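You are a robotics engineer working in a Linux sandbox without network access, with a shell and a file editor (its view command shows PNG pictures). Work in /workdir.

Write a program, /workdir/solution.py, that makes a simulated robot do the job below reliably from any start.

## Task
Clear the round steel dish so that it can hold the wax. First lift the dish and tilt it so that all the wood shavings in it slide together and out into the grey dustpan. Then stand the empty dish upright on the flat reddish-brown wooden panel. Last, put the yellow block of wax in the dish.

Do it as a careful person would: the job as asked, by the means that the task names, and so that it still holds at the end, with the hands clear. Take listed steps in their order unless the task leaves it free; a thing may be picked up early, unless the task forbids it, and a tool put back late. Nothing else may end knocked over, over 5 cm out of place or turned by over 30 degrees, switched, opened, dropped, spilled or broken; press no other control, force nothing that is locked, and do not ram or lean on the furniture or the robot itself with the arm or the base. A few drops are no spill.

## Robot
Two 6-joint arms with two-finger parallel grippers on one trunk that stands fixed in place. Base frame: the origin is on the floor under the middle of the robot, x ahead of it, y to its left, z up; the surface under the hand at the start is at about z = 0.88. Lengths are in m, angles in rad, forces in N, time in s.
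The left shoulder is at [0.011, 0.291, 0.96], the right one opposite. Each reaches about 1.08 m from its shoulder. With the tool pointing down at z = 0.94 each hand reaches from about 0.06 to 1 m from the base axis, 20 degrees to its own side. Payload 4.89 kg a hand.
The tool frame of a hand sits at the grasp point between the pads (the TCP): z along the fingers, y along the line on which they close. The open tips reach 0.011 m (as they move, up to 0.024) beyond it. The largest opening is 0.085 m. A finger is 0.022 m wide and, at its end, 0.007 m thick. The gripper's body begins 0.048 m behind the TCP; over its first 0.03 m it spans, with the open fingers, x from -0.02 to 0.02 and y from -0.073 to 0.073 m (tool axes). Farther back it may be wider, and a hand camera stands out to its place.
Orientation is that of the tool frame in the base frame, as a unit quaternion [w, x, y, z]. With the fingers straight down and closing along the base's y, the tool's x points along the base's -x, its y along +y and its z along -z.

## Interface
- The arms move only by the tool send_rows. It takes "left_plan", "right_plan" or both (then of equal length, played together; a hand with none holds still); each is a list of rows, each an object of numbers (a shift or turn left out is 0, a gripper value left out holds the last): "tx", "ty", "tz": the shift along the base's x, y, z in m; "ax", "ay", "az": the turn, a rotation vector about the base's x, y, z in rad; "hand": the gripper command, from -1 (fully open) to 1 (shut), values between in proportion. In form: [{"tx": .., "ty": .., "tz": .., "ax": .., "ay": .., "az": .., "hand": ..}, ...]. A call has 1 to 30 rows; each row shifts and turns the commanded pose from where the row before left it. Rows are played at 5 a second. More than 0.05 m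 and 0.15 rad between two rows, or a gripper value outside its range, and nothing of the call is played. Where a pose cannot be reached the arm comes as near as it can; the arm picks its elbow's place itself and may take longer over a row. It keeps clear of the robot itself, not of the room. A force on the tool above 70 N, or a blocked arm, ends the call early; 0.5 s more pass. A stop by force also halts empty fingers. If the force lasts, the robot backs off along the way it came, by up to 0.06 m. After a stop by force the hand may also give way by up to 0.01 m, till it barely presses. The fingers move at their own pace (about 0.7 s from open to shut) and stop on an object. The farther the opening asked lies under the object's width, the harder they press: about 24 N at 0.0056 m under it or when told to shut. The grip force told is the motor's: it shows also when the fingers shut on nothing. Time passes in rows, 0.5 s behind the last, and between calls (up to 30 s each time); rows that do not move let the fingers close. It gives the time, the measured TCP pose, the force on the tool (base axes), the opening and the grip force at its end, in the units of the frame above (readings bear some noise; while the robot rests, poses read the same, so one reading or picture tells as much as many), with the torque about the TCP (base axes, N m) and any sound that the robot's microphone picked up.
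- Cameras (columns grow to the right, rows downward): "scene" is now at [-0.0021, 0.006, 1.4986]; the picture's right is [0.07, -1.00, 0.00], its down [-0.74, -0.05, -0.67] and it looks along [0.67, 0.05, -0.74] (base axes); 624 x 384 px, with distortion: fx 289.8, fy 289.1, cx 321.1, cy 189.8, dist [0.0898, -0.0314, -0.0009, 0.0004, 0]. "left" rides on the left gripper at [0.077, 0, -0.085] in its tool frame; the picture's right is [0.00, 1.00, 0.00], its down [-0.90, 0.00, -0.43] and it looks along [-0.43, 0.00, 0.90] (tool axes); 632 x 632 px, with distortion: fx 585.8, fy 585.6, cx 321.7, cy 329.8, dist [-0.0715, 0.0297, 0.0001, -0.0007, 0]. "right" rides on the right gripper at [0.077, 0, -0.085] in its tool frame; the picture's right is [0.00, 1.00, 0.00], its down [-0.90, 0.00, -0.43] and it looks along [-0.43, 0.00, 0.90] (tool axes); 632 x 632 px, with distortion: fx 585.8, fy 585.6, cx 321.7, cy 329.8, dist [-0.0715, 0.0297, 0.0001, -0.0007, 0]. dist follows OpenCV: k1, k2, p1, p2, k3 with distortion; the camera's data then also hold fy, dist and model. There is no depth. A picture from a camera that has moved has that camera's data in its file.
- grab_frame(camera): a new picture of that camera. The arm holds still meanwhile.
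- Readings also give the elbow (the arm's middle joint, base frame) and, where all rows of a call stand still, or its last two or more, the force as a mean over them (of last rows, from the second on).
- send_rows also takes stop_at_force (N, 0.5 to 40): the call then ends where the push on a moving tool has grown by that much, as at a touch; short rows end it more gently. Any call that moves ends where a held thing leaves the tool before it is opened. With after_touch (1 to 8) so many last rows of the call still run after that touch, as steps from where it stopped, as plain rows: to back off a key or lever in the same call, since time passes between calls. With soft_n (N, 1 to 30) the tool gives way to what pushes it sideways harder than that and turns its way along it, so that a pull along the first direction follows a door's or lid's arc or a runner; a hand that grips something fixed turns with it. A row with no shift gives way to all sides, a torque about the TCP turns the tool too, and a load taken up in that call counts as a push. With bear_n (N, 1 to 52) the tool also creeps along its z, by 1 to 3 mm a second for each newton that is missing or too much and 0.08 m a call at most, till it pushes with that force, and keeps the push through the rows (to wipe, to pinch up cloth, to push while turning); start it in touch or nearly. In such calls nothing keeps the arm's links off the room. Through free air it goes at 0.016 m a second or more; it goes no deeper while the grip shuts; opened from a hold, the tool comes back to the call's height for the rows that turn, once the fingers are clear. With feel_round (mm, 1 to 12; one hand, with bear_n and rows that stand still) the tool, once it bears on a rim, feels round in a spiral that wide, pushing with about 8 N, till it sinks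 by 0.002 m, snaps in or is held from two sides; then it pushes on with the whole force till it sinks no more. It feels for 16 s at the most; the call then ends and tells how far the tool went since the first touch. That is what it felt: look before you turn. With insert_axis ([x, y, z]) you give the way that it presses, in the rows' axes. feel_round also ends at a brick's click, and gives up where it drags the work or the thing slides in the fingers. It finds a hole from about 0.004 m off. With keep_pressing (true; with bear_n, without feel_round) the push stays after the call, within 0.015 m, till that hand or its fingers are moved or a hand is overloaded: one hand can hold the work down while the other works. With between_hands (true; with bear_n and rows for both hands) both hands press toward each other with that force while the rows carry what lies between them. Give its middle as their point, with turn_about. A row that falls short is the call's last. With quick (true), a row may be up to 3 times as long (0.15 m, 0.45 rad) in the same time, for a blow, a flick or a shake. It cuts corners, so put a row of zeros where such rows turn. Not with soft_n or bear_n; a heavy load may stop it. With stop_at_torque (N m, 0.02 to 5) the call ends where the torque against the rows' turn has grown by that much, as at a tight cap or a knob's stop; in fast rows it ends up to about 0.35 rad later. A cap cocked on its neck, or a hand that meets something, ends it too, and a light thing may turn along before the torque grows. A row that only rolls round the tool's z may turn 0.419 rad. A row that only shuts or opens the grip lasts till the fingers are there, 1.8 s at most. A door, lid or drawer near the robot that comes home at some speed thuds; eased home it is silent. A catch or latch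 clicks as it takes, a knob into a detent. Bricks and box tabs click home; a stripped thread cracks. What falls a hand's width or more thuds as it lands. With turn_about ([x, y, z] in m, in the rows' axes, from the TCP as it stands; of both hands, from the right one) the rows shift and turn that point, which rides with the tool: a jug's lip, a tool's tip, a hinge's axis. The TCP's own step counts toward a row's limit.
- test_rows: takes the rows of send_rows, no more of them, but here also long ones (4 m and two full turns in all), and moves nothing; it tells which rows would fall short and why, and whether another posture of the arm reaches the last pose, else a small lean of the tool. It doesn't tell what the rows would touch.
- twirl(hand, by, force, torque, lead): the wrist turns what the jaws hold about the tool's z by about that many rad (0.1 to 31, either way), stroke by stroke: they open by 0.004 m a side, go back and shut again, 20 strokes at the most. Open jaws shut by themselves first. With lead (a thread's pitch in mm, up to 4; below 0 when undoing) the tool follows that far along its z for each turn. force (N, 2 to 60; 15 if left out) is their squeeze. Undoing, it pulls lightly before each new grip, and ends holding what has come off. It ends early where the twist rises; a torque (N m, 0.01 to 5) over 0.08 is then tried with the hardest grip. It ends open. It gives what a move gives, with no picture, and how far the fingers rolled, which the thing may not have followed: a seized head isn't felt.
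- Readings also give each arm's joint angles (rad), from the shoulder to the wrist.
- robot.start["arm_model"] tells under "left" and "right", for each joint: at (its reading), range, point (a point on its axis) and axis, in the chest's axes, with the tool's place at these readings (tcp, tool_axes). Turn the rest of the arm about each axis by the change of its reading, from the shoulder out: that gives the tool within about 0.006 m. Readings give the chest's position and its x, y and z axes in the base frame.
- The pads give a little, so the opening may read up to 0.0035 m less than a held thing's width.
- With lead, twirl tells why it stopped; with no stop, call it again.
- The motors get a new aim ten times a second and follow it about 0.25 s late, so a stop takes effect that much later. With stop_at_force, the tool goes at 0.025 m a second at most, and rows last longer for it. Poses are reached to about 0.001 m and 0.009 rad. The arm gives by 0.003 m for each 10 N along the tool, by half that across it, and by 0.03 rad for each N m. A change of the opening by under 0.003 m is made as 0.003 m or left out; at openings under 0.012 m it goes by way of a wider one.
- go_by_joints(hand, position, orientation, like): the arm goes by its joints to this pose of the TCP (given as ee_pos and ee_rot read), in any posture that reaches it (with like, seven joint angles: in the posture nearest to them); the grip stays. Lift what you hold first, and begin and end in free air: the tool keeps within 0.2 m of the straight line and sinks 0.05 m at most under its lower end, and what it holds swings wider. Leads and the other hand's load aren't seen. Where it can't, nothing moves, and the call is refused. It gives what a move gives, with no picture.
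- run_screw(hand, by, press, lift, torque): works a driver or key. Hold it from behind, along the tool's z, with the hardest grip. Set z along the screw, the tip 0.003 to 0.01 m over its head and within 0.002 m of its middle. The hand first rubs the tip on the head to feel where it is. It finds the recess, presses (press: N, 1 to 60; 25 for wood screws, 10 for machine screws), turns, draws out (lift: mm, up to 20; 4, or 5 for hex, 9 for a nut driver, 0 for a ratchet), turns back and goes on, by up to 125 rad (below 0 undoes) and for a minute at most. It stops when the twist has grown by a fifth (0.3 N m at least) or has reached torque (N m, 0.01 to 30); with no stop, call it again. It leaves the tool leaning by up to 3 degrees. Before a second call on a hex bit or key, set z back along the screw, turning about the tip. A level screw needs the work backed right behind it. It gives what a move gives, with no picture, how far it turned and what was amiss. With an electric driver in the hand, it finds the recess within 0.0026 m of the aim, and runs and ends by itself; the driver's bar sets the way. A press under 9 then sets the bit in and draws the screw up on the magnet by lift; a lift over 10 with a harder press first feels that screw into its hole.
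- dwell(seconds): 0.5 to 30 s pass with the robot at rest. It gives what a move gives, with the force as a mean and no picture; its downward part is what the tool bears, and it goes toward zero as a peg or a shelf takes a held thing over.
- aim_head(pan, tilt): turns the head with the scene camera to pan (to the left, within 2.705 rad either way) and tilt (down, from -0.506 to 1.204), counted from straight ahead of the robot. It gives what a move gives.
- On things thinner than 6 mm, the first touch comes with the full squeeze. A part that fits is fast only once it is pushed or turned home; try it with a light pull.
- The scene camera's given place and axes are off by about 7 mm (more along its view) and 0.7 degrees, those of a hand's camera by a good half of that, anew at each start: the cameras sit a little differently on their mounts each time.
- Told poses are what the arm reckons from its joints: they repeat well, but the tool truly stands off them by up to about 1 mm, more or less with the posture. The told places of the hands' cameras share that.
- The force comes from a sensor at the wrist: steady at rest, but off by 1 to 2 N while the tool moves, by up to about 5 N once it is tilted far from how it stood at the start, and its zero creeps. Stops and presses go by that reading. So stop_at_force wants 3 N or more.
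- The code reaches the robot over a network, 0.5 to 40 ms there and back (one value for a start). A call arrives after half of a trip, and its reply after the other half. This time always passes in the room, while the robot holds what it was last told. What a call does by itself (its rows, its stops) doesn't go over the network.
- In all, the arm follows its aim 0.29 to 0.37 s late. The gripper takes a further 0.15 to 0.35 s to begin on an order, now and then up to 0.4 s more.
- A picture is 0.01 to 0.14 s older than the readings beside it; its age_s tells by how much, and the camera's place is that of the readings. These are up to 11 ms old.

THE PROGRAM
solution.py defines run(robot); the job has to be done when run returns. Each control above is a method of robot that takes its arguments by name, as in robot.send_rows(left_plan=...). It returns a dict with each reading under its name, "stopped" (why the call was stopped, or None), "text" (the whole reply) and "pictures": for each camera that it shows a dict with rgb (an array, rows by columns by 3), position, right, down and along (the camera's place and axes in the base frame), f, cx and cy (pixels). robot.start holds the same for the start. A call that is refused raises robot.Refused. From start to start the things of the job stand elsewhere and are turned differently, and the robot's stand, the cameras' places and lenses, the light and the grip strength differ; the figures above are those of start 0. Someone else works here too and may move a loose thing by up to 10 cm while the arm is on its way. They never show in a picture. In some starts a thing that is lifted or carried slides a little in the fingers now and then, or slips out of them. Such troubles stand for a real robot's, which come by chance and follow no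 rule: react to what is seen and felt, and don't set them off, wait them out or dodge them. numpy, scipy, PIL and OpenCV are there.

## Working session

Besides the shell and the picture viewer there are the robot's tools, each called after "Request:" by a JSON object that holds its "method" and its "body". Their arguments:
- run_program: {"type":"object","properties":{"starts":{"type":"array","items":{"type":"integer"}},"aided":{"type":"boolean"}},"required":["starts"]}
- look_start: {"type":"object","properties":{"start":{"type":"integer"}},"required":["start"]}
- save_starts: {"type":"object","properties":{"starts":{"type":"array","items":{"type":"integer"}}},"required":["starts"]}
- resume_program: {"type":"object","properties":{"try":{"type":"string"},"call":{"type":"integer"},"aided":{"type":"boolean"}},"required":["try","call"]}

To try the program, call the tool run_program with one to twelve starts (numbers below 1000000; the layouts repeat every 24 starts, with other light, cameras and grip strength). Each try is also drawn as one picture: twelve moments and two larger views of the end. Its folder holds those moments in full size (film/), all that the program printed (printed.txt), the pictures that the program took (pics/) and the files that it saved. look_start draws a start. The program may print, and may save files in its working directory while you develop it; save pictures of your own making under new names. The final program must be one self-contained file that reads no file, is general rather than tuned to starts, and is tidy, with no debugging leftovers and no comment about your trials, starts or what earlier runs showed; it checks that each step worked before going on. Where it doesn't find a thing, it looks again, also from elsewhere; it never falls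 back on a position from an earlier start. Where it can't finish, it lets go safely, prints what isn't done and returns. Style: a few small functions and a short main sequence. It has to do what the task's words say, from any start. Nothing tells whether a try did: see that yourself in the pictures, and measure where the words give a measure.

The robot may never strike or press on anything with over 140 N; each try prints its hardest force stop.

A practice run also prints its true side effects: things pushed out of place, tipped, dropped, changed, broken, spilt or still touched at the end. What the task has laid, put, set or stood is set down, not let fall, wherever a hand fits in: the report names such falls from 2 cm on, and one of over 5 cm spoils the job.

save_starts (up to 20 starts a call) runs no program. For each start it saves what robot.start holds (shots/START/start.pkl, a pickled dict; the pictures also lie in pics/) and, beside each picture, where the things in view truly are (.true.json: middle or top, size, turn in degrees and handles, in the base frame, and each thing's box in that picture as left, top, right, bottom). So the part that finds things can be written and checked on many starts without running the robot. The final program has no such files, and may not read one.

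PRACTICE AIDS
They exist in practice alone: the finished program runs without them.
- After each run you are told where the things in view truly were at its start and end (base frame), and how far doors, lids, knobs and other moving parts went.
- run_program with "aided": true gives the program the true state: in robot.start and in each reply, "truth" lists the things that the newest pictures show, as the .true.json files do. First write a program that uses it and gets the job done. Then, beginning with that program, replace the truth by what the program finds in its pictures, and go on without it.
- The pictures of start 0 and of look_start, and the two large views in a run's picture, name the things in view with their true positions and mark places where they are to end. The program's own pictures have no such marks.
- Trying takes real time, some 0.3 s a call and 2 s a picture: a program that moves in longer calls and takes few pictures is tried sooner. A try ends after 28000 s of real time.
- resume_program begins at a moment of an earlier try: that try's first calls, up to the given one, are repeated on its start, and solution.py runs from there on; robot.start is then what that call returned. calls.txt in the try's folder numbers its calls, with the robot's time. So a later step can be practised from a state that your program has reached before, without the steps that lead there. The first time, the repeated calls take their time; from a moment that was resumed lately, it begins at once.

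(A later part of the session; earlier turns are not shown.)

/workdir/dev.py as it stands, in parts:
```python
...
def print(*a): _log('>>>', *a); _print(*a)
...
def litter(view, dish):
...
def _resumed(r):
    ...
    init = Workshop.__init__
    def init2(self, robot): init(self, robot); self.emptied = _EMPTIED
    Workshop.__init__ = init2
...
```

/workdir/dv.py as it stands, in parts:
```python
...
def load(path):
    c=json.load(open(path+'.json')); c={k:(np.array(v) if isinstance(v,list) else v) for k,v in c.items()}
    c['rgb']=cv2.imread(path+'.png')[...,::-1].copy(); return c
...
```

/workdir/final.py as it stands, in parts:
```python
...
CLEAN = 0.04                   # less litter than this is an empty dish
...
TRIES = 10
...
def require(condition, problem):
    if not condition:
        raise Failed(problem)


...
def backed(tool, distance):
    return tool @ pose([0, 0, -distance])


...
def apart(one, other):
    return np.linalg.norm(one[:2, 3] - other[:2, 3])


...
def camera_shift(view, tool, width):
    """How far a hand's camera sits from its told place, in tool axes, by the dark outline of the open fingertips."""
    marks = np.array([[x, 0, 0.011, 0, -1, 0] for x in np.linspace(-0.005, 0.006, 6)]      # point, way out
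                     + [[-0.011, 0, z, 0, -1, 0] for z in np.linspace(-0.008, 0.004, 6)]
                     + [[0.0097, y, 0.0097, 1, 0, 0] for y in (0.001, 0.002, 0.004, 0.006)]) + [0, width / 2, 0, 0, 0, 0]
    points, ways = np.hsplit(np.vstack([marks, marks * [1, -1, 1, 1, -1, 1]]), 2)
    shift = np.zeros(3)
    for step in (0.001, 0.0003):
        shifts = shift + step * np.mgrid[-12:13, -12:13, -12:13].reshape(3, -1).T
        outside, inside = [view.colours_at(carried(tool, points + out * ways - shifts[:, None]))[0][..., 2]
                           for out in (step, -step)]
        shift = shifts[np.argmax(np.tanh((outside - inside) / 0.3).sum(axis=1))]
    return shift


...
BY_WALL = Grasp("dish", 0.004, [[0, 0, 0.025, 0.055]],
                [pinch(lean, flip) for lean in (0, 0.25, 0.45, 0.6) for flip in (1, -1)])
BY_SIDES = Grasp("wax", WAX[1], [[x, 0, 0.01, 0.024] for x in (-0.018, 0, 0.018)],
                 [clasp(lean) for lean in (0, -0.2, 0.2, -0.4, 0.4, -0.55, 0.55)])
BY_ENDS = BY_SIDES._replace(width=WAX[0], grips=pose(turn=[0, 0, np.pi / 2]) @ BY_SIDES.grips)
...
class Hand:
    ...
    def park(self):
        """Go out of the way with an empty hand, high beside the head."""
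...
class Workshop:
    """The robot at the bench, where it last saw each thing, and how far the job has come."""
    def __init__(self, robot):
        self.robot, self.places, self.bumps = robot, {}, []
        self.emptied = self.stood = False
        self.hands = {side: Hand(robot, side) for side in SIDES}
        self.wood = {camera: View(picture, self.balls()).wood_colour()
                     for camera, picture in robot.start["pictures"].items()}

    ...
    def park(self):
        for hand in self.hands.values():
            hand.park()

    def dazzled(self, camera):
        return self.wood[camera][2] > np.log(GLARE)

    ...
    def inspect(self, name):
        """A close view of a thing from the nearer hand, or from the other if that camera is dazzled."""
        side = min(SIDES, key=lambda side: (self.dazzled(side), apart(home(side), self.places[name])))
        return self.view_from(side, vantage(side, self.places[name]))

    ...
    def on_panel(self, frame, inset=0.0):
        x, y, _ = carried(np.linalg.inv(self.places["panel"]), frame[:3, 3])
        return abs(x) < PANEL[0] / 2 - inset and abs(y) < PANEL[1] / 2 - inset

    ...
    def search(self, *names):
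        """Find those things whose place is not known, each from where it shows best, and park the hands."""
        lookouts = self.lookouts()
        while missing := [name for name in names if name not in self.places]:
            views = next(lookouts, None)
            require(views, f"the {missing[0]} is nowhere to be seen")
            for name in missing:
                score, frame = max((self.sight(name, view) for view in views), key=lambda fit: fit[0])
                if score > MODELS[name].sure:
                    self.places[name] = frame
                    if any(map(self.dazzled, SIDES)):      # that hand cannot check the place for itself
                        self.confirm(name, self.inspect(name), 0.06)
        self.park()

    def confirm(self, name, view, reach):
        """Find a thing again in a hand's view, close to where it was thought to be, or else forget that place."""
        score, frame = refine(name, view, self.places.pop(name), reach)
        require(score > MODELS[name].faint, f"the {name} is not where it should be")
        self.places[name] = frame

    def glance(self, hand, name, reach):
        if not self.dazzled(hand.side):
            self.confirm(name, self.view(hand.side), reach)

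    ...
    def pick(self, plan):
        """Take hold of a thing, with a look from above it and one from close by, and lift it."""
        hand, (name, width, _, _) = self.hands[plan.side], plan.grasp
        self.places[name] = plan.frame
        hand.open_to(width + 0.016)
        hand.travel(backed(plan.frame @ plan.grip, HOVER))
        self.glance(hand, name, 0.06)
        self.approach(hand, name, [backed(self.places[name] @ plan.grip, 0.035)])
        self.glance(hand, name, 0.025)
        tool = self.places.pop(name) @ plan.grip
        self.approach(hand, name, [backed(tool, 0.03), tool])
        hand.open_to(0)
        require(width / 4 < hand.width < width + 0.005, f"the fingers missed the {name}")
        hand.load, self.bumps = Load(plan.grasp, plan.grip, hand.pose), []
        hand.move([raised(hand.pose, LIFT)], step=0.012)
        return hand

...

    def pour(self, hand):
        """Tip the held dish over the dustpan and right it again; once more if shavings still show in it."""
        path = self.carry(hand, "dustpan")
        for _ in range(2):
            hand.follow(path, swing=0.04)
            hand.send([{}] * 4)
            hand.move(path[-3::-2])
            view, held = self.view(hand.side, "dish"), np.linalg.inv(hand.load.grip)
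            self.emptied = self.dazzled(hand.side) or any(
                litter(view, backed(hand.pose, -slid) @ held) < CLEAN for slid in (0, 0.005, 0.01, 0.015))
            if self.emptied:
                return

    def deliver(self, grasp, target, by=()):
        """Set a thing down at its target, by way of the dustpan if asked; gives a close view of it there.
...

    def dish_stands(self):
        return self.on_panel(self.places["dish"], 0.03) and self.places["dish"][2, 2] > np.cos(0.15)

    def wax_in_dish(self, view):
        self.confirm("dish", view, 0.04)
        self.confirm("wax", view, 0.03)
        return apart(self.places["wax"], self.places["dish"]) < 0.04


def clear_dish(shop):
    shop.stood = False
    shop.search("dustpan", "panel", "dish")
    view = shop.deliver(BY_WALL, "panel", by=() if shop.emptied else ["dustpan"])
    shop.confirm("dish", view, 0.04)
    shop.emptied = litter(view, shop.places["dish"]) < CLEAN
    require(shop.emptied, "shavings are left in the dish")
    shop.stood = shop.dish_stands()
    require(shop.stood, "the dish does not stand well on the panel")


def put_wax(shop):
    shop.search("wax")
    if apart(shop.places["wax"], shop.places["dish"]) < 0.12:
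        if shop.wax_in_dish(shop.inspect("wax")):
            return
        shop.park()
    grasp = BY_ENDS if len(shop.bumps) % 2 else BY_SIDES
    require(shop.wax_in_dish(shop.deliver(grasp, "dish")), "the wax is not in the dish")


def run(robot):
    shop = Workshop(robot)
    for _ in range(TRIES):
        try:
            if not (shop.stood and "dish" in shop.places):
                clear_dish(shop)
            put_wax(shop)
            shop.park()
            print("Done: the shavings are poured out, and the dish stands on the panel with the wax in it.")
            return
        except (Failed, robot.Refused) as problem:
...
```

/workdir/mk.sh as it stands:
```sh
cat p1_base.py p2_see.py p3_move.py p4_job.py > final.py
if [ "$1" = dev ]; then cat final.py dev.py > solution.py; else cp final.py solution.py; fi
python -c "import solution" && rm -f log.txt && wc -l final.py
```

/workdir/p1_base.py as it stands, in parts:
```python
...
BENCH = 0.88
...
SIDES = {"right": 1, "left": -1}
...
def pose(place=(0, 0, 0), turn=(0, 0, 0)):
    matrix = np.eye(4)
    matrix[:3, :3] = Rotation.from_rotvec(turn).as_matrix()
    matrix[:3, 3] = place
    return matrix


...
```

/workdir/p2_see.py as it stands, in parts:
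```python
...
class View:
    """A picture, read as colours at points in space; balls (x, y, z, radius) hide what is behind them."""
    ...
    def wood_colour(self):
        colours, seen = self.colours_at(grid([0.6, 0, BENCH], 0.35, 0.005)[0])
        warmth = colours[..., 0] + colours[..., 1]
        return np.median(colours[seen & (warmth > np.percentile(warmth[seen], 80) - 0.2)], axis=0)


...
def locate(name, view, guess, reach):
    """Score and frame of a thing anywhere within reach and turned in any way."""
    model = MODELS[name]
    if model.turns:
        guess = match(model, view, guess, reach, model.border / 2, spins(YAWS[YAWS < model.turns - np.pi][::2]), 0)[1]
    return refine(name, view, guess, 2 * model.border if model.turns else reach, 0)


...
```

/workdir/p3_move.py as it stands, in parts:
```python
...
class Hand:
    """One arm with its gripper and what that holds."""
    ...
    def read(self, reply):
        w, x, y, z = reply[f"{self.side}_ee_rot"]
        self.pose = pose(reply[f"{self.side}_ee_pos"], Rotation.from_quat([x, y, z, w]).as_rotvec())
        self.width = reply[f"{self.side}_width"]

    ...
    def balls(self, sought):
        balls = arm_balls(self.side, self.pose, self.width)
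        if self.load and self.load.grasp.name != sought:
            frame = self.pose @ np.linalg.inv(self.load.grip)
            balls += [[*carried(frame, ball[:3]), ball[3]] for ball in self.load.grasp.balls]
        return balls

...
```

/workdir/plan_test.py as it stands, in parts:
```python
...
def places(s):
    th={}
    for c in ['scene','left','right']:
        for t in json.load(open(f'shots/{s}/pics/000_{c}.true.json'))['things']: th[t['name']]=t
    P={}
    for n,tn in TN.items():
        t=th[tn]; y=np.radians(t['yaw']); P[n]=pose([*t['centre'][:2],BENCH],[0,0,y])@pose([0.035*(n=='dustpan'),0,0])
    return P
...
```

Request:
{"method": "resume_program", "body": {"try": "026_start96", "call": 74, "aided": true}}

```text
start 96: the program ran to its end; ended at 350 s after 88 calls; force stops 0; side effects: none; picture: runs/028_start96/film.png
truly, at the start (base frame, m): steel oil dish middle [0.821, -0.253, 0.9], turned -53.0 degrees; dustpan middle [0.513, -0.141, 0.912], turned 159.0 degrees; wood shaving middle [0.826, -0.27, 0.896], turned -53.0 degrees; wood shaving middle [0.81, -0.244, 0.893], turned -51.0 degrees; wood shaving middle [0.843, -0.237, 0.895], turned -53.0 degrees; cherry panel middle [0.871, 0.247, 0.889], turned -99.0 degrees; beeswax block middle [0.538, 0.22, 0.891], turned 76.0 degrees; sanding block middle [0.56, 0.11, 0.895], turned -100.0 degrees
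truly, at the end (base frame, m): steel oil dish middle [0.871, 0.247, 0.918], turned 41.0 degrees; dustpan middle [0.513, -0.141, 0.912], turned 159.0 degrees; wood shaving middle [0.509, -0.111, 0.893], turned 165.0 degrees; wood shaving middle [0.473, -0.14, 0.89], turned -167.0 degrees; wood shaving middle [0.436, -0.115, 0.894], turned -80.0 degrees; cherry panel middle [0.871, 0.247, 0.889], turned -99.0 degrees; beeswax block middle [0.871, 0.247, 0.916], turned 81.0 degrees
Looking again: the fingers do not get round the wax.
Looking again: the wax has to be gripped anew.
Looking again: the wax slipped out of the fingers.
Done: the shavings are poured out, and the dish stands on the panel with the wax in it.
```

```bash
cd /workdir && grep -vE "grab_frame|locate" runs/028_start96/log.txt | cut -c1-130 | sed -n '/GRIP wax/,$p' | head -75
```

```text
      GRIP wax left lean 0 room +0.017 cam -0.00 yaw -93 ('dish',)
 29 t=238.6 l n=1 [0.3006, 0.2868, 1.4394] w=0.048 F=[-0.3, -0.5, -0.1] hand=-0.13
 30 t=242.4 l n=16 [0.7329, 0.232, 1.0271] w=0.048 F=[-0.6, -0.6, 0.4]
      refine wax (31, 'left') [0.716 0.23  0.88 ] tilt 0 score 0.43 moved 16 err [0. 0.] dyaw -2
 32 t=246.8 l n=18 [0.7171, 0.231, 0.9421] w=0.048 F=[-0.4, -0.1, 0.1]
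      refine wax (33, 'left') [0.716 0.23  0.88 ] tilt 0 score 0.39 moved 0 err [0. 0.] dyaw -0
 34 t=249.4 l n=9 [0.716, 0.2299, 0.915] w=0.048 F=[-0.4, -1.0, 1.7] STOP stopped in row 9 (left hand): the force on the tool chan
>>> Looking again: the fingers do not get round the wax.
 35 t=250.6 l n=1 [0.716, 0.2299, 0.915] w=0.0611 F=[-0.1, -0.7, 0.6] hand=-0.44
 36 t=252.6 l n=7 [0.7151, 0.2292, 1.0345] w=0.0611 F=[-0.1, -0.7, -0.5]
 37 t=256.2 l n=15 [0.2994, 0.2853, 1.4395] w=0.0611 F=[-0.4, -0.1, -0.3]
      GRIP wax-ends left lean 0 room +0.017 cam -0.00 yaw -96 ('dish',)
      GRIP wax-ends left lean 0 room +0.040 cam -0.00 yaw -96 ('bench',)
 42 t=258.8 l n=1 [0.2999, 0.2854, 1.4396] w=0.076 F=[0.0, 0.0, -0.1] hand=-0.79
 43 t=262.6 l n=16 [0.7205, 0.2265, 1.0275] w=0.076 F=[-0.4, -1.2, 0.7]
      refine wax (44, 'left') [0.716 0.23  0.88 ] tilt 0 score 0.41 moved 6 err [0. 0.] dyaw -0
 45 t=267.0 l n=18 [0.7158, 0.2299, 0.9404] w=0.076 F=[-0.2, -0.7, 0.3]
      refine wax (46, 'left') [0.716 0.23  0.88 ] tilt 0 score 0.36 moved 0 err [0. 0.] dyaw -0
 47 t=269.4 l n=8 [0.7157, 0.2304, 0.9074] w=0.076 F=[-0.8, -0.5, -0.4]
 48 t=271.2 l n=1 [0.7158, 0.2303, 0.9075] w=0.0601 F=[-0.6, -0.9, 2.4] hand=1.00
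 49 t=273.4 l n=8 [0.7157, 0.2304, 0.9923] w=0.0601 F=[-0.1, -0.4, -0.7]
        T wax [0.715, 0.23, 0.976] yaw 83.0 tilt 0
 50 t=275.7 l n=8 [0.7756, 0.0277, 0.9822] w=0.0601 F=[0.0, -0.4, -1.4]
        T wax [0.775, 0.027, 0.966] yaw 70.0 tilt 0
 51 t=276.9 l n=3 [0.7757, 0.0278, 0.9463] w=0.0601 F=[-0.2, -0.1, 0.2]
        T wax [0.775, 0.027, 0.93] yaw 70.0 tilt 0
 52 t=281.7 l n=25 [0.7757, 0.0279, 0.9074] w=0.0601 F=[0.0, -0.5, 0.6] STOP stopped in row 21 (left hand): the force on the tool 
        T wax [0.775, 0.027, 0.891] yaw 70.0 tilt 0
 53 t=282.9 l n=1 [0.7757, 0.0279, 0.9074] w=0.0728 F=[0.0, -0.7, 0.0] hand=-0.72
 54 t=284.9 l n=7 [0.7759, 0.028, 1.0271] w=0.0728 F=[0.2, -0.3, -0.5]
>>> Looking again: the wax has to be gripped anew.
 55 t=289.1 l n=18 [0.3007, 0.2855, 1.4391] w=0.0728 F=[-0.1, -0.8, -0.3]
      GRIP wax left lean 0 room +0.017 cam -0.00 yaw -109 ('dish',)
 59 t=291.7 l n=1 [0.3006, 0.2854, 1.4401] w=0.048 F=[0.2, -0.6, 0.1] hand=-0.13
 60 t=295.9 l n=18 [0.788, 0.0277, 1.0262] w=0.048 F=[-0.6, -0.6, 0.5]
      refine wax (61, 'left') [0.776 0.028 0.88 ] tilt 0 score 0.44 moved 12 err [1. 1.] dyaw 0
 62 t=300.3 l n=18 [0.7762, 0.0277, 0.9417] w=0.048 F=[-0.3, -0.5, 0.4]
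      refine wax (63, 'left') [0.776 0.028 0.88 ] tilt 0 score 0.41 moved 0 err [1. 1.] dyaw 0
 64 t=302.7 l n=8 [0.7755, 0.0284, 0.9065] w=0.048 F=[-0.3, -0.9, 0.0]
 65 t=303.9 l n=1 [0.7756, 0.0284, 0.9064] w=0.0319 F=[0.0, -0.6, 0.2] hand=1.00
 66 t=305.5 l n=8 [0.7753, 0.0286, 0.9655] w=0.0 F=[0.2, -0.9, -0.2] STOP stopped in row 6 (left hand): the held thing left the to
        T wax [0.773, 0.027, 0.891] yaw 67.0 tilt 0
>>> Looking again: the wax slipped out of the fingers.
 67 t=306.7 l n=1 [0.7754, 0.0287, 0.9653] w=0.0127 F=[0.1, -0.8, -0.4] hand=0.69
 68 t=308.7 l n=7 [0.775, 0.0295, 1.0856] w=0.0127 F=[-0.2, -0.2, -0.1]
 69 t=312.8 l n=17 [0.3003, 0.2861, 1.4386] w=0.0127 F=[0.1, 0.0, -0.8]
      GRIP wax left lean 0 room +0.017 cam -0.00 yaw 67 ('dish',)
 73 t=315.3 l n=1 [0.3003, 0.286, 1.4389] w=0.048 F=[-0.7, -0.2, -0.3] hand=-0.13
 74 t=319.5 l n=18 [0.7771, 0.0228, 1.027] w=0.048 F=[-0.6, -0.3, 0.9]
      refine wax (75, 'left') [0.775 0.027 0.88 ] tilt 0 score 0.43 moved 4 err [2. 0.] dyaw 0
 76 t=323.9 l n=18 [0.7759, 0.0267, 0.9424] w=0.048 F=[-0.7, -0.6, 0.3]
      refine wax (77, 'left') [0.774 0.027 0.88 ] tilt 0 score 0.40 moved 1 err [1. 0.] dyaw -1
 78 t=326.6 l n=9 [0.7739, 0.0269, 0.9069] w=0.048 F=[0.0, -0.4, -0.1]
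 79 t=328.0 l n=1 [0.774, 0.027, 0.9069] w=0.0319 F=[0.4, -0.6, 0.1] hand=1.00
 80 t=330.2 l n=8 [0.7736, 0.027, 0.9917] w=0.0319 F=[0.3, -0.6, -0.3]
        T wax [0.773, 0.027, 0.976] yaw 66.0 tilt 0
 81 t=332.4 l n=8 [0.8715, 0.245, 1.0062] w=0.0319 F=[0.0, -1.0, -0.2]
        T wax [0.871, 0.245, 0.99] yaw 81.0 tilt 0
      refine dish (82, 'left') [0.871 0.248 0.898] tilt 0 score 0.30 moved 2 err [1. 2.]
 83 t=335.5 l n=3 [0.8714, 0.2476, 0.9727] w=0.0319 F=[-0.5, -0.9, -0.3]
        T wax [0.871, 0.247, 0.957] yaw 82.0 tilt 0
 84 t=340.8 l n=26 [0.8712, 0.2474, 0.932] w=0.0319 F=[-0.3, 0.1, 0.3] STOP stopped in row 24 (left hand): the force on the tool c
        T wax [0.871, 0.247, 0.916] yaw 81.0 tilt 0
 85 t=342.0 l n=1 [0.8712, 0.2474, 0.932] w=0.045 F=[-0.3, -0.1, 0.2] hand=-0.06
 86 t=344.1 l n=7 [0.8713, 0.2483, 1.0517] w=0.045 F=[-0.1, -0.5, -0.9]
      refine dish (87, 'left') [0.872 0.248 0.898] tilt 0 score 0.47 moved 1 err [1. 2.]
      refine wax (87, 'left') [0.871 0.25  0.905] tilt 0 score 0.33 moved 2 err [0. 3.] dyaw -1
 88 t=350.0 l n=18 [0.3004, 0.286, 1.4403] w=0.045 F=[-0.1, -0.8, 0.4]
>>> Done: the shavings are poured out, and the dish stands on the panel with the wax in it.
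```

```bash
cd /workdir && cat > t31.py <<'E'
import pickle,json,glob,numpy as np,sys,cv2
cv2.setNumThreads(1)
exec(''.join(open(f).read() for f in ('p1_base.py','p2_see.py','p3_move.py')))
TN = {'dustpan': 'dustpan', 'panel': 'cherry panel', 'dish': 'steel oil dish', 'wax': 'beeswax block'}
class R: pass
for s in range(int(sys.argv[1]),int(sys.argv[2])):
    r=R(); r.start=pickle.load(open(f'shots/{s}/start.pkl','rb'))
    hands=[Hand(r,side) for side in SIDES]; balls=[b for h in hands for b in h.balls(None)]
    T={}
    for f in glob.glob(f'shots/{s}/pics/*.true.json'):
        J=json.load(open(f)); J=J if isinstance(J,list) else J.get('things',J)
        for t in J: T[t['name']]=t
    P=r.start['pictures']['scene']; v=View(P,balls); v=View(P,balls,v.wood_colour())
    out=[]
    for n,tn in TN.items():
        sc,fr=locate(n,v,pose([0.62,0,BENCH]),0.65)
        if tn not in T: out.append(f'{n} {sc:.2f} ?'); continue
        t=T[tn]; y=np.radians(t['yaw']); xy=np.array(t['centre'][:2])+(0.035*np.array([np.cos(y),np.sin(y)]) if n=='dustpan' else 0)
        out.append(f'{n} {sc:.2f} {1000*np.linalg.norm(fr[:2,3]-xy):.0f}')
    print(s,' '.join(out),' '.join(f'{1000*np.linalg.norm(h.camera_shift):.0f}' for h in hands),flush=True)
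E
(python t31.py 100 150 > a.txt & python t31.py 150 199 > b.txt; wait); python - <<'E'
import numpy as np
L=[l.split() for l in open('/workdir/a.txt').readlines()+open('/workdir/b.txt').readlines()]
for i,n in enumerate(('dustpan','panel','dish','wax')):
    r=[(float(l[2+3*i]),l[3+3*i],l[0]) for l in L]
    print(n,'low',sorted(r)[:8]); print('   far',sorted([x for x in r if x[1]!='?'],key=lambda x:-int(x[1]))[:6])
print(sorted((max(int(l[-1]),int(l[-2])),l[0]) for l in L)[-6:])
E
for n in dustpan panel dish wax; do echo $n $(grep -h "refine $n" runs/02[0678]*/log.txt runs/016*/log.txt | sed 's/.*score //' | cut -d' ' -f1 | sort -n | head -22 | tr '\n' ' '); done
```

```text
dustpan low [(0.56, '14', '186'), (0.56, '2', '127'), (0.57, '2', '145'), (0.57, '8', '103'), (0.57, '8', '138'), (0.57, '9', '169'), (0.58, '18', '175'), (0.59, '12', '121')]
   far [(0.71, '30', '113'), (0.77, '27', '147'), (0.72, '24', '178'), (0.74, '20', '112'), (0.8, '20', '149'), (0.76, '20', '167')]
panel low [(0.29, '78', '162'), (0.33, '130', '186'), (0.46, '6', '142'), (0.49, '1', '107'), (0.51, '36', '171'), (0.52, '10', '138'), (0.54, '29', '167'), (0.56, '14', '183')]
   far [(0.33, '130', '186'), (0.29, '78', '162'), (0.91, '45', '147'), (0.69, '39', '178'), (0.51, '36', '171'), (0.93, '32', '112')]
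dish low [(0.48, '12', '120'), (0.5, '11', '154'), (0.54, '3', '131'), (0.61, '11', '161'), (0.62, '31', '109'), (0.63, '27', '175'), (0.63, '29', '171'), (0.63, '48', '178')]
   far [(0.63, '48', '178'), (0.78, '47', '147'), (0.85, '38', '112'), (0.65, '38', '167'), (0.65, '34', '100'), (0.62, '31', '109')]
wax low [(0.26, '125', '136'), (0.39, '701', '160'), (0.67, '5', '184'), (0.68, '7', '194'), (0.7, '16', '170'), (0.72, '15', '155'), (0.73, '6', '107'), (0.75, '2', '131')]
   far [(0.39, '701', '160'), (0.26, '125', '136'), (0.85, '44', '178'), (0.84, '40', '147'), (0.83, '37', '167'), (0.85, '35', '146')]
[(11, '133'), (12, '146'), (13, '119'), (13, '187'), (14, '126'), (14, '188')]
dustpan 0.01 0.04 0.04 0.05 0.05 0.05 0.06 0.06 0.07 0.07 0.07 0.08 0.08 0.09 0.09 0.10 0.10 0.11 0.11 0.11 0.11 0.11
panel 0.13 0.16 0.16 0.16 0.17 0.17 0.17 0.17 0.18 0.18 0.18 0.19 0.19 0.19 0.19 0.19 0.20 0.20 0.20 0.21 0.21 0.21
dish -0.16 -0.14 -0.14 -0.12 -0.11 -0.10 -0.09 -0.08 -0.05 -0.03 -0.03 0.22 0.23 0.23 0.26 0.26 0.26 0.26 0.26 0.26 0.27 0.27
wax -0.12 0.22 0.24 0.25 0.25 0.26 0.27 0.27 0.27 0.28 0.28 0.28 0.29 0.29 0.30 0.30 0.30 0.31 0.31 0.31 0.31 0.31
```

```bash
cd /workdir && grep -H "refine dustpan" runs/02[0678]*/log.txt runs/016*/log.txt | awk '{for(i=1;i<=NF;i++) if($i=="score") print $(i+1),$1,$4,$5}' | sort -n | head -4; python - <<'E'
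import cv2,numpy as np
ims=[]
for s in (162,186,142,107,136,160):
    im=cv2.imread(f'shots/{s}/pics/000_scene.png'); cv2.putText(im,str(s),(5,20),0,0.7,(0,255,255),2); ims.append(im)
cv2.imwrite('v.png',np.vstack([np.hstack(ims[:3]),np.hstack(ims[3:])]))
E
```

```text
0.01 runs/016_start79/log.txt: (15, 'right')
0.04 runs/016_start74/log.txt: (15, 'right')
0.04 runs/020_start82/log.txt: (15, 'right')
0.05 runs/016_start76/log.txt: (15, 'right')
```

View /workdir/v.png

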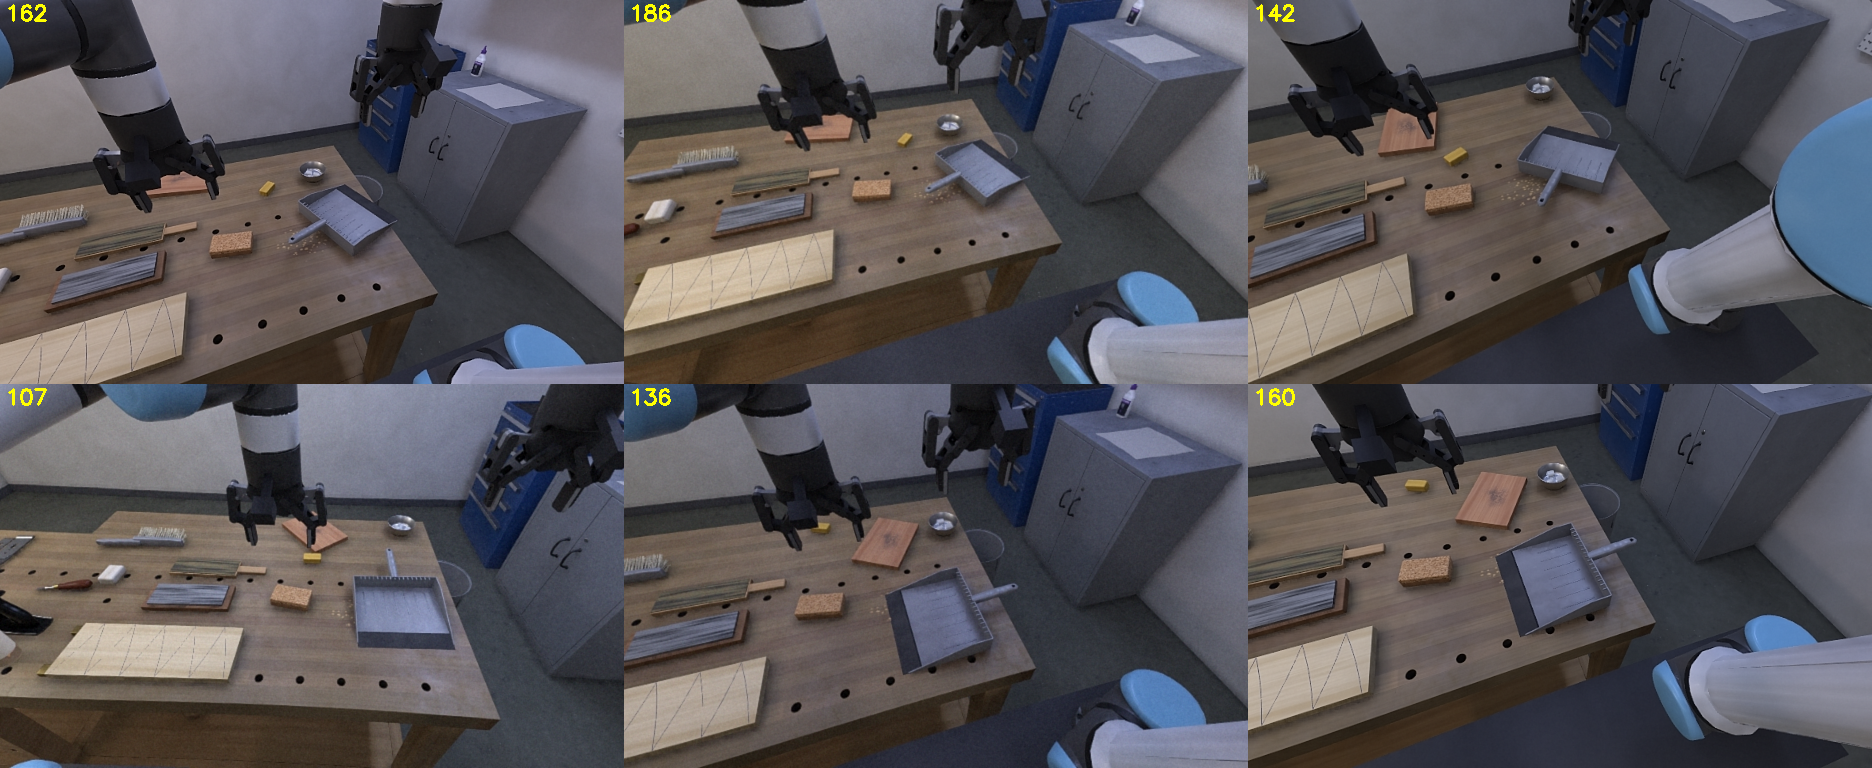

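```bash
cd /workdir && python - <<'E'
def sub(f,a,b):
    s=open(f).read(); assert s.count(a)==1,(f,a,s.count(a)); open(f,'w').write(s.replace(a,b))
sub('p4_job.py','self.emptied = self.stood = False','self.poured = self.emptied = False')
sub('p4_job.py','self.confirm(name, self.inspect(name), 0.06)','self.confirm(name, self.inspect(name), 0.08)')
sub('p4_job.py','self.glance(hand, name, 0.06)','self.glance(hand, name, 0.08)')
sub('p4_job.py','''            view, held = self.view(hand.side, "dish"), np.linalg.inv(hand.load.grip)
            self.emptied = self.dazzled(hand.side) or any(
                litter(view, backed(hand.pose, -slid) @ held) < CLEAN for slid in (0, 0.005, 0.01, 0.015))
            if self.emptied:
                return
''','''            if self.dazzled(hand.side) or self.looks_empty(hand):
                break
        self.poured = True
''')
sub('p4_job.py','''    def pour(self, hand):''','''    def looks_empty(self, hand):
        """Whether the floor of the held dish is bare, allowing that the dish has slid in the fingers."""
        view, held = self.view(hand.side, "dish"), np.linalg.inv(hand.load.grip)
        return any(litter(view, backed(hand.pose, -slid) @ held) < CLEAN for slid in (0, 0.005, 0.01, 0.015))

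    def pour(self, hand):''')
s=open('p4_job.py').read()
s=s[:s.index('    def dish_stands')]+'''    def dish_stands(self):
        """Whether the dish was last seen upright and well inside the panel's edges."""
        return ("dish" in self.places and "panel" in self.places
                and self.on_panel(self.places["dish"], 0.03) and self.places["dish"][2, 2] > np.cos(0.15))

    def wax_in_dish(self, view):
        self.confirm("dish", view, 0.04)
        self.confirm("wax", view, 0.03)
        return apart(self.places["wax"], self.places["dish"]) < 0.04


def clear_dish(shop):
    """Pour the dish out over the dustpan and stand it on the panel, as far as that is still to do."""
    shop.search("dustpan", "panel", "dish")
    if shop.emptied and shop.dish_stands():
        return
    view = shop.deliver(BY_WALL, "panel", by=() if shop.poured else ["dustpan"])
    shop.confirm("dish", view, 0.04)
    shop.poured = shop.emptied = shop.emptied or litter(view, shop.places["dish"]) < CLEAN
    require(shop.emptied, "shavings are left in the dish")
    require(shop.dish_stands(), "the dish does not stand well on the panel")


def put_wax(shop):
    """Lay the wax in the dish, unless it is there already; where the fingers met something, grip it the other way."""
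    shop.search("wax")
    if apart(shop.places["wax"], shop.places["dish"]) > 0.12 or not shop.wax_in_dish(shop.inspect("wax")):
        shop.park()
        view = shop.deliver(BY_ENDS if len(shop.bumps) % 2 else BY_SIDES, "dish")
        require(shop.wax_in_dish(view), "the wax is not in the dish")
    require(shop.dish_stands(), "the dish has left its place on the panel")


def run(robot):
    shop = Workshop(robot)
    for _ in range(TRIES):
        try:
            clear_dish(shop)
            put_wax(shop)
            shop.park()
            print("Done: the shavings are poured out, and the dish stands on the panel with the wax in it.")
            return
        except (Failed, robot.Refused) as problem:
            print(f"Looking again: {problem}.")
    shop.park()
    steps = {"emptying the dish": shop.emptied, "standing it on the panel": shop.dish_stands(), "the wax": False}
    print("Not done:", ", ".join(step for step, done in steps.items() if not done))
'''
open('p4_job.py','w').write(s)
sub('p2_see.py','''    marks = np.array([[x, 0, 0.011, 0, -1, 0] for x in np.linspace(-0.005, 0.006, 6)]      # point, way out
                     + [[-0.011, 0, z, 0, -1, 0] for z in np.linspace(-0.008, 0.004, 6)]
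                     + [[0.0097, y, 0.0097, 1, 0, 0] for y in (0.001, 0.002, 0.004, 0.006)]) + [0, width / 2, 0, 0, 0, 0]
''','''    marks = np.array([[x, width / 2, 0.011, 0, -1, 0] for x in np.linspace(-0.005, 0.006, 6)]      # point, way out
                     + [[-0.011, width / 2, z, 0, -1, 0] for z in np.linspace(-0.008, 0.004, 6)]
                     + [[0.0097, width / 2 + y, 0.0097, 1, 0, 0] for y in (0.001, 0.002, 0.004, 0.006)])
''')
sub('dev.py','self.emptied = _EMPTIED','self.poured = _EMPTIED')
E
sh mk.sh dev; awk 'length>120{print FILENAME": "FNR": "length}' final.py; python -m pyflakes final.py 2>&1 | head; grep -n -B3 "^# -----" final.py | cut -c1-60
```

```text
735 final.py
python3.13: No module named pyflakes
31-        raise Failed(problem)
32-
33-
34:# -------------------------------------------------------
--
110-                   0.1 * (2.85 - abs(arm["roll"]))], axi
111-
112-
113:# ------------------------------------------------------
--
321-            for point in np.linspace(start, end, int(1.5
322-
323-
324:# ------------------------------------------------------
--
430-    return min(routes, key=lambda poses: (abs(posture(si
431-
432-
433:# ------------------------------------------------------
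--
533-                                                  like=s
534-
535-
536:# ------------------------------------------------------
```

Request:
{"method": "run_program", "body": {"starts": [147,178,112,142,168,149,103,104,105,106,107,108], "aided": true}}

```text
start 147: the program ran to its end; ended at 116 s after 47 calls; force stops 0; side effects: none; picture: runs/029_start147/film.png
truly, at the start (base frame, m): steel oil dish middle [0.892, -0.152, 0.9], turned -3.0 degrees; dustpan middle [0.431, -0.21, 0.912], turned 2.0 degrees; wood shaving middle [0.907, -0.16, 0.896], turned -3.0 degrees; wood shaving middle [0.878, -0.155, 0.893], turned -1.0 degrees; wood shaving middle [0.894, -0.126, 0.895], turned -3.0 degrees; cherry panel middle [0.882, 0.163, 0.889], turned 176.0 degrees; beeswax block middle [0.807, 0.005, 0.891], turned -5.0 degrees; sanding block middle [0.51, 0.06, 0.895], turned -100.0 degrees; diamond sharpening stone middle [0.5, 0.35, 0.893], turned -179.0 degrees; short pine board middle [0.323, 0.37, 0.89], turned 180.0 degrees; leather strop middle [0.629, 0.306, 0.888], turned 179.0 degrees
truly, at the end (base frame, m): steel oil dish middle [0.887, 0.16, 0.918], turned 57.0 degrees; dustpan middle [0.431, -0.21, 0.912], turned 2.0 degrees; wood shaving middle [0.49, -0.205, 0.894], turned 142.0 degrees; wood shaving middle [0.465, -0.29, 0.89], turned -101.0 degrees; wood shaving middle [0.526, -0.263, 0.894], turned -132.0 degrees; cherry panel middle [0.882, 0.163, 0.889], turned 176.0 degrees; beeswax block middle [0.887, 0.16, 0.916], turned 6.0 degrees
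Done: the shavings are poured out, and the dish stands on the panel with the wax in it.

start 178: the program ran to its end; ended at 132 s after 58 calls; force stops 0; side effects: none; picture: runs/029_start178/film.png
truly, at the start (base frame, m): steel oil dish middle [0.911, -0.246, 0.9], turned 33.0 degrees; dustpan middle [0.433, -0.146, 0.912], turned 13.0 degrees; wood shaving middle [0.928, -0.243, 0.896], turned 33.0 degrees; wood shaving middle [0.902, -0.256, 0.893], turned 35.0 degrees; wood shaving middle [0.897, -0.223, 0.895], turned 33.0 degrees; cherry panel middle [0.837, 0.049, 0.889], turned -108.0 degrees; beeswax block middle [0.759, 0.323, 0.891], turned -107.0 degrees; sanding block middle [0.51, 0.16, 0.895], turned -100.0 degrees
truly, at the end (base frame, m): steel oil dish middle [0.839, 0.046, 0.918], turned 84.0 degrees; dustpan middle [0.433, -0.146, 0.912], turned 13.0 degrees; wood shaving middle [0.504, -0.164, 0.894], turned -86.0 degrees; wood shaving middle [0.435, -0.127, 0.89], turned 24.0 degrees; wood shaving middle [0.459, -0.123, 0.893], turned -65.0 degrees; cherry panel middle [0.837, 0.049, 0.889], turned -108.0 degrees; beeswax block middle [0.839, 0.046, 0.916], turned -166.0 degrees
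Looking again: the wax is not where it should be.
Done: the shavings are poured out, and the dish stands on the panel with the wax in it.

start 112: the program ran to its end; ended at 114 s after 47 calls; force stops 0; side effects: none; picture: runs/029_start112/film.png
truly, at the start (base frame, m): steel oil dish middle [0.757, -0.239, 0.9], turned -83.0 degrees; dustpan middle [0.401, -0.179, 0.912], turned 92.0 degrees; wood shaving middle [0.752, -0.256, 0.896], turned -83.0 degrees; wood shaving middle [0.752, -0.226, 0.893], turned -82.0 degrees; wood shaving middle [0.784, -0.237, 0.895], turned -83.0 degrees; cherry panel middle [0.731, -0.042, 0.889], turned 61.0 degrees; beeswax block middle [0.859, 0.167, 0.891], turned 69.0 degrees; sanding block middle [0.51, 0.16, 0.895], turned -100.0 degrees
truly, at the end (base frame, m): steel oil dish middle [0.722, -0.037, 0.918], turned -62.0 degrees; dustpan middle [0.401, -0.179, 0.912], turned 92.0 degrees; wood shaving middle [0.411, -0.171, 0.893], turned 114.0 degrees; wood shaving middle [0.385, -0.146, 0.89], turned -93.0 degrees; wood shaving middle [0.429, -0.142, 0.892], turned 21.0 degrees; cherry panel middle [0.731, -0.042, 0.889], turned 61.0 degrees; beeswax block middle [0.723, -0.037, 0.916], turned 51.0 degrees
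Done: the shavings are poured out, and the dish stands on the panel with the wax in it.

start 142: the program ran to its end; ended at 148 s after 63 calls; force stops 0; side effects: none; picture: runs/029_start142/film.png
truly, at the start (base frame, m): steel oil dish middle [0.87, -0.323, 0.9], turned -77.0 degrees; dustpan middle [0.492, -0.251, 0.912], turned -44.0 degrees; wood shaving middle [0.867, -0.34, 0.896], turned -77.0 degrees; wood shaving middle [0.864, -0.311, 0.893], turned -75.0 degrees; wood shaving middle [0.896, -0.318, 0.895], turned -77.0 degrees; cherry panel middle [0.848, 0.118, 0.889], turned -101.0 degrees; beeswax block middle [0.662, 0.017, 0.891], turned -67.0 degrees; sanding block middle [0.51, 0.06, 0.895], turned -100.0 degrees; diamond sharpening stone middle [0.5, 0.35, 0.893], turned -179.0 degrees; short pine board middle [0.323, 0.37, 0.89], turned 180.0 degrees
truly, at the end (base frame, m): steel oil dish middle [0.85, 0.116, 0.918], turned 40.0 degrees; dustpan middle [0.492, -0.251, 0.912], turned -44.0 degrees; wood shaving middle [0.523, -0.275, 0.893], turned 177.0 degrees; wood shaving middle [0.522, -0.317, 0.89], turned -57.0 degrees; wood shaving middle [0.573, -0.298, 0.893], turned 79.0 degrees; cherry panel middle [0.848, 0.118, 0.889], turned -101.0 degrees; beeswax block middle [0.85, 0.115, 0.916], turned -61.0 degrees
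Looking again: the wax slipped out of the fingers.
Done: the shavings are poured out, and the dish stands on the panel with the wax in it.

start 168: the program ran to its end; ended at 116 s after 47 calls; force stops 0; side effects: none; picture: runs/029_start168/film.png
truly, at the start (base frame, m): steel oil dish middle [0.821, -0.253, 0.9], turned -53.0 degrees; dustpan middle [0.513, -0.141, 0.912], turned 159.0 degrees; wood shaving middle [0.826, -0.27, 0.896], turned -53.0 degrees; wood shaving middle [0.81, -0.244, 0.893], turned -51.0 degrees; wood shaving middle [0.843, -0.237, 0.895], turned -53.0 degrees; cherry panel middle [0.871, 0.247, 0.889], turned -99.0 degrees; beeswax block middle [0.538, 0.22, 0.891], turned 76.0 degrees; sanding block middle [0.56, 0.11, 0.895], turned -100.0 degrees
truly, at the end (base frame, m): steel oil dish middle [0.866, 0.254, 0.918], turned 37.0 degrees; dustpan middle [0.513, -0.141, 0.912], turned 159.0 degrees; wood shaving middle [0.465, -0.139, 0.894], turned -130.0 degrees; wood shaving middle [0.556, -0.112, 0.89], turned -162.0 degrees; wood shaving middle [0.479, -0.078, 0.894], turned -58.0 degrees; cherry panel middle [0.871, 0.247, 0.889], turned -99.0 degrees; beeswax block middle [0.866, 0.253, 0.916], turned 81.0 degrees
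Done: the shavings are poured out, and the dish stands on the panel with the wax in it.

start 149: the program ran to its end; ended at 111 s after 47 calls; force stops 0; side effects: none; picture: runs/029_start149/film.png
truly, at the start (base frame, m): steel oil dish middle [0.838, 0.053, 0.9], turned -172.0 degrees; dustpan middle [0.411, -0.121, 0.912], turned 90.0 degrees; wood shaving middle [0.821, 0.057, 0.896], turned -172.0 degrees; wood shaving middle [0.851, 0.058, 0.893], turned -170.0 degrees; wood shaving middle [0.841, 0.026, 0.895], turned -172.0 degrees; cherry panel middle [0.811, 0.267, 0.889], turned -158.0 degrees; beeswax block middle [0.697, -0.014, 0.891], turned -115.0 degrees; sanding block middle [0.51, 0.16, 0.895], turned -100.0 degrees
truly, at the end (base frame, m): steel oil dish middle [0.81, 0.267, 0.918], turned -130.0 degrees; dustpan middle [0.411, -0.121, 0.912], turned 90.0 degrees; wood shaving middle [0.443, -0.04, 0.897], turned 131.0 degrees; wood shaving middle [0.432, -0.062, 0.891], turned -166.0 degrees; wood shaving middle [0.454, -0.076, 0.892], turned -144.0 degrees; cherry panel middle [0.811, 0.267, 0.889], turned -158.0 degrees; beeswax block middle [0.809, 0.267, 0.916], turned -93.0 degrees
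Done: the shavings are poured out, and the dish stands on the panel with the wax in it.

start 103: the program ran to its end; ended at 114 s after 47 calls; force stops 0; side effects: none; picture: runs/029_start103/film.png
truly, at the start (base frame, m): steel oil dish middle [0.858, -0.282, 0.9], turned 12.0 degrees; dustpan middle [0.479, -0.196, 0.912], turned -85.0 degrees; wood shaving middle [0.875, -0.285, 0.896], turned 12.0 degrees; wood shaving middle [0.846, -0.288, 0.893], turned 14.0 degrees; wood shaving middle [0.853, -0.256, 0.895], turned 12.0 degrees; cherry panel middle [0.85, 0.06, 0.889], turned -78.0 degrees; beeswax block middle [0.669, 0.099, 0.891], turned -135.0 degrees; sanding block middle [0.51, 0.11, 0.895], turned -100.0 degrees; diamond sharpening stone middle [0.5, 0.4, 0.893], turned -179.0 degrees
truly, at the end (base frame, m): steel oil dish middle [0.852, 0.057, 0.918], turned 112.0 degrees; dustpan middle [0.479, -0.196, 0.912], turned -85.0 degrees; wood shaving middle [0.46, -0.237, 0.893], turned 134.0 degrees; wood shaving middle [0.524, -0.221, 0.89], turned 83.0 degrees; wood shaving middle [0.496, -0.225, 0.893], turned -103.0 degrees; cherry panel middle [0.85, 0.06, 0.889], turned -78.0 degrees; beeswax block middle [0.852, 0.056, 0.916], turned -162.0 degrees
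Done: the shavings are poured out, and the dish stands on the panel with the wax in it.

start 104: the program ran to its end; ended at 119 s after 48 calls; force stops 0; side effects: none; picture: runs/029_start104/film.png
truly, at the start (base frame, m): steel oil dish middle [0.866, -0.338, 0.9], turned 22.0 degrees; dustpan middle [0.389, -0.264, 0.912], turned 44.0 degrees; wood shaving middle [0.883, -0.338, 0.896], turned 22.0 degrees; wood shaving middle [0.855, -0.347, 0.893], turned 24.0 degrees; wood shaving middle [0.856, -0.313, 0.895], turned 22.0 degrees; cherry panel middle [0.831, 0.284, 0.889], turned -131.0 degrees; beeswax block middle [0.64, 0.098, 0.891], turned 107.0 degrees; sanding block middle [0.51, 0.06, 0.895], turned -100.0 degrees; diamond sharpening stone middle [0.5, 0.35, 0.893], turned -179.0 degrees; short pine board middle [0.323, 0.37, 0.89], turned 180.0 degrees
truly, at the end (base frame, m): steel oil dish middle [0.803, 0.305, 0.918], turned 138.0 degrees; dustpan middle [0.389, -0.264, 0.912], turned 44.0 degrees; wood shaving middle [0.496, -0.257, 0.893], turned -140.0 degrees; wood shaving middle [0.395, -0.286, 0.89], turned -109.0 degrees; wood shaving middle [0.426, -0.232, 0.893], turned 55.0 degrees; cherry panel middle [0.831, 0.284, 0.889], turned -131.0 degrees; beeswax block middle [0.803, 0.305, 0.916], turned 125.0 degrees
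Done: the shavings are poured out, and the dish stands on the panel with the wax in it.

start 105: the program ran to its end; ended at 167 s after 75 calls; force stops 0; side effects: none; picture: runs/029_start105/film.png
truly, at the start (base frame, m): steel oil dish middle [0.872, -0.209, 0.9], turned 69.0 degrees; dustpan middle [0.442, -0.21, 0.912], turned 125.0 degrees; wood shaving middle [0.884, -0.196, 0.896], turned 69.0 degrees; wood shaving middle [0.87, -0.223, 0.893], turned 71.0 degrees; wood shaving middle [0.847, -0.199, 0.895], turned 69.0 degrees; cherry panel middle [0.878, 0.105, 0.889], turned -90.0 degrees; beeswax block middle [0.802, -0.064, 0.891], turned 21.0 degrees; sanding block middle [0.51, 0.11, 0.895], turned -100.0 degrees; diamond sharpening stone middle [0.5, 0.4, 0.893], turned -179.0 degrees
truly, at the end (base frame, m): steel oil dish middle [0.881, 0.107, 0.918], turned 140.0 degrees; dustpan middle [0.442, -0.21, 0.912], turned 125.0 degrees; wood shaving middle [0.436, -0.174, 0.892], turned 154.0 degrees; wood shaving middle [0.411, -0.148, 0.89], turned 176.0 degrees; wood shaving middle [0.404, -0.191, 0.893], turned -110.0 degrees; cherry panel middle [0.878, 0.105, 0.889], turned -90.0 degrees; beeswax block middle [0.882, 0.107, 0.916], turned 15.0 degrees
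Looking again: the wax slipped out of the fingers.
Looking again: the wax slipped out of the fingers.
Done: the shavings are poured out, and the dish stands on the panel with the wax in it.

start 106: the program ran to its end; ended at 112 s after 47 calls; force stops 0; side effects: none; picture: runs/029_start106/film.png
truly, at the start (base frame, m): steel oil dish middle [0.911, -0.246, 0.9], turned 33.0 degrees; dustpan middle [0.433, -0.146, 0.912], turned 13.0 degrees; wood shaving middle [0.928, -0.243, 0.896], turned 33.0 degrees; wood shaving middle [0.902, -0.257, 0.893], turned 35.0 degrees; wood shaving middle [0.897, -0.224, 0.895], turned 33.0 degrees; cherry panel middle [0.837, 0.049, 0.889], turned -108.0 degrees; beeswax block middle [0.759, 0.323, 0.891], turned -107.0 degrees; sanding block middle [0.51, 0.16, 0.895], turned -100.0 degrees
truly, at the end (base frame, m): steel oil dish middle [0.837, 0.05, 0.918], turned 85.0 degrees; dustpan middle [0.433, -0.146, 0.912], turned 13.0 degrees; wood shaving middle [0.5, -0.171, 0.893], turned 68.0 degrees; wood shaving middle [0.476, -0.18, 0.89], turned 80.0 degrees; wood shaving middle [0.468, -0.113, 0.892], turned -14.0 degrees; cherry panel middle [0.837, 0.049, 0.889], turned -108.0 degrees; beeswax block middle [0.837, 0.05, 0.916], turned -163.0 degrees
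Done: the shavings are poured out, and the dish stands on the panel with the wax in it.

start 107: the program ran to its end; ended at 115 s after 47 calls; force stops 0; side effects: none; picture: runs/029_start107/film.png
truly, at the start (base frame, m): steel oil dish middle [0.938, -0.258, 0.9], turned 148.0 degrees; dustpan middle [0.587, -0.192, 0.912], turned -178.0 degrees; wood shaving middle [0.928, -0.244, 0.896], turned 148.0 degrees; wood shaving middle [0.951, -0.262, 0.893], turned 150.0 degrees; wood shaving middle [0.923, -0.28, 0.895], turned 148.0 degrees; cherry panel middle [0.908, 0.068, 0.889], turned -50.0 degrees; beeswax block middle [0.746, 0.063, 0.891], turned -89.0 degrees; sanding block middle [0.56, 0.11, 0.895], turned -100.0 degrees
truly, at the end (base frame, m): steel oil dish middle [0.915, 0.064, 0.918], turned -156.0 degrees; dustpan middle [0.587, -0.192, 0.912], turned -178.0 degrees; wood shaving middle [0.615, -0.252, 0.893], turned -51.0 degrees; wood shaving middle [0.545, -0.237, 0.89], turned 62.0 degrees; wood shaving middle [0.593, -0.215, 0.893], turned 29.0 degrees; cherry panel middle [0.908, 0.068, 0.889], turned -50.0 degrees; beeswax block middle [0.915, 0.063, 0.916], turned -45.0 degrees
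Done: the shavings are poured out, and the dish stands on the panel with the wax in it.

start 108: the program ran to its end; ended at 113 s after 47 calls; force stops 0; side effects: none; picture: runs/029_start108/film.png
truly, at the start (base frame, m): steel oil dish middle [0.771, -0.136, 0.9], turned 170.0 degrees; dustpan middle [0.433, -0.198, 0.912], turned 167.0 degrees; wood shaving middle [0.756, -0.127, 0.896], turned 170.0 degrees; wood shaving middle [0.785, -0.135, 0.893], turned 172.0 degrees; wood shaving middle [0.766, -0.163, 0.895], turned 170.0 degrees; cherry panel middle [0.853, 0.103, 0.889], turned -156.0 degrees; beeswax block middle [0.69, 0.131, 0.891], turned 37.0 degrees; sanding block middle [0.51, 0.11, 0.895], turned -100.0 degrees
truly, at the end (base frame, m): steel oil dish middle [0.854, 0.101, 0.918], turned -103.0 degrees; dustpan middle [0.433, -0.198, 0.912], turned 167.0 degrees; wood shaving middle [0.387, -0.219, 0.894], turned 6.0 degrees; wood shaving middle [0.397, -0.173, 0.89], turned -145.0 degrees; wood shaving middle [0.369, -0.181, 0.894], turned 9.0 degrees; cherry panel middle [0.853, 0.103, 0.889], turned -156.0 degrees; beeswax block middle [0.854, 0.101, 0.916], turned 18.0 degrees
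Done: the shavings are poured out, and the dish stands on the panel with the wax in it.
```

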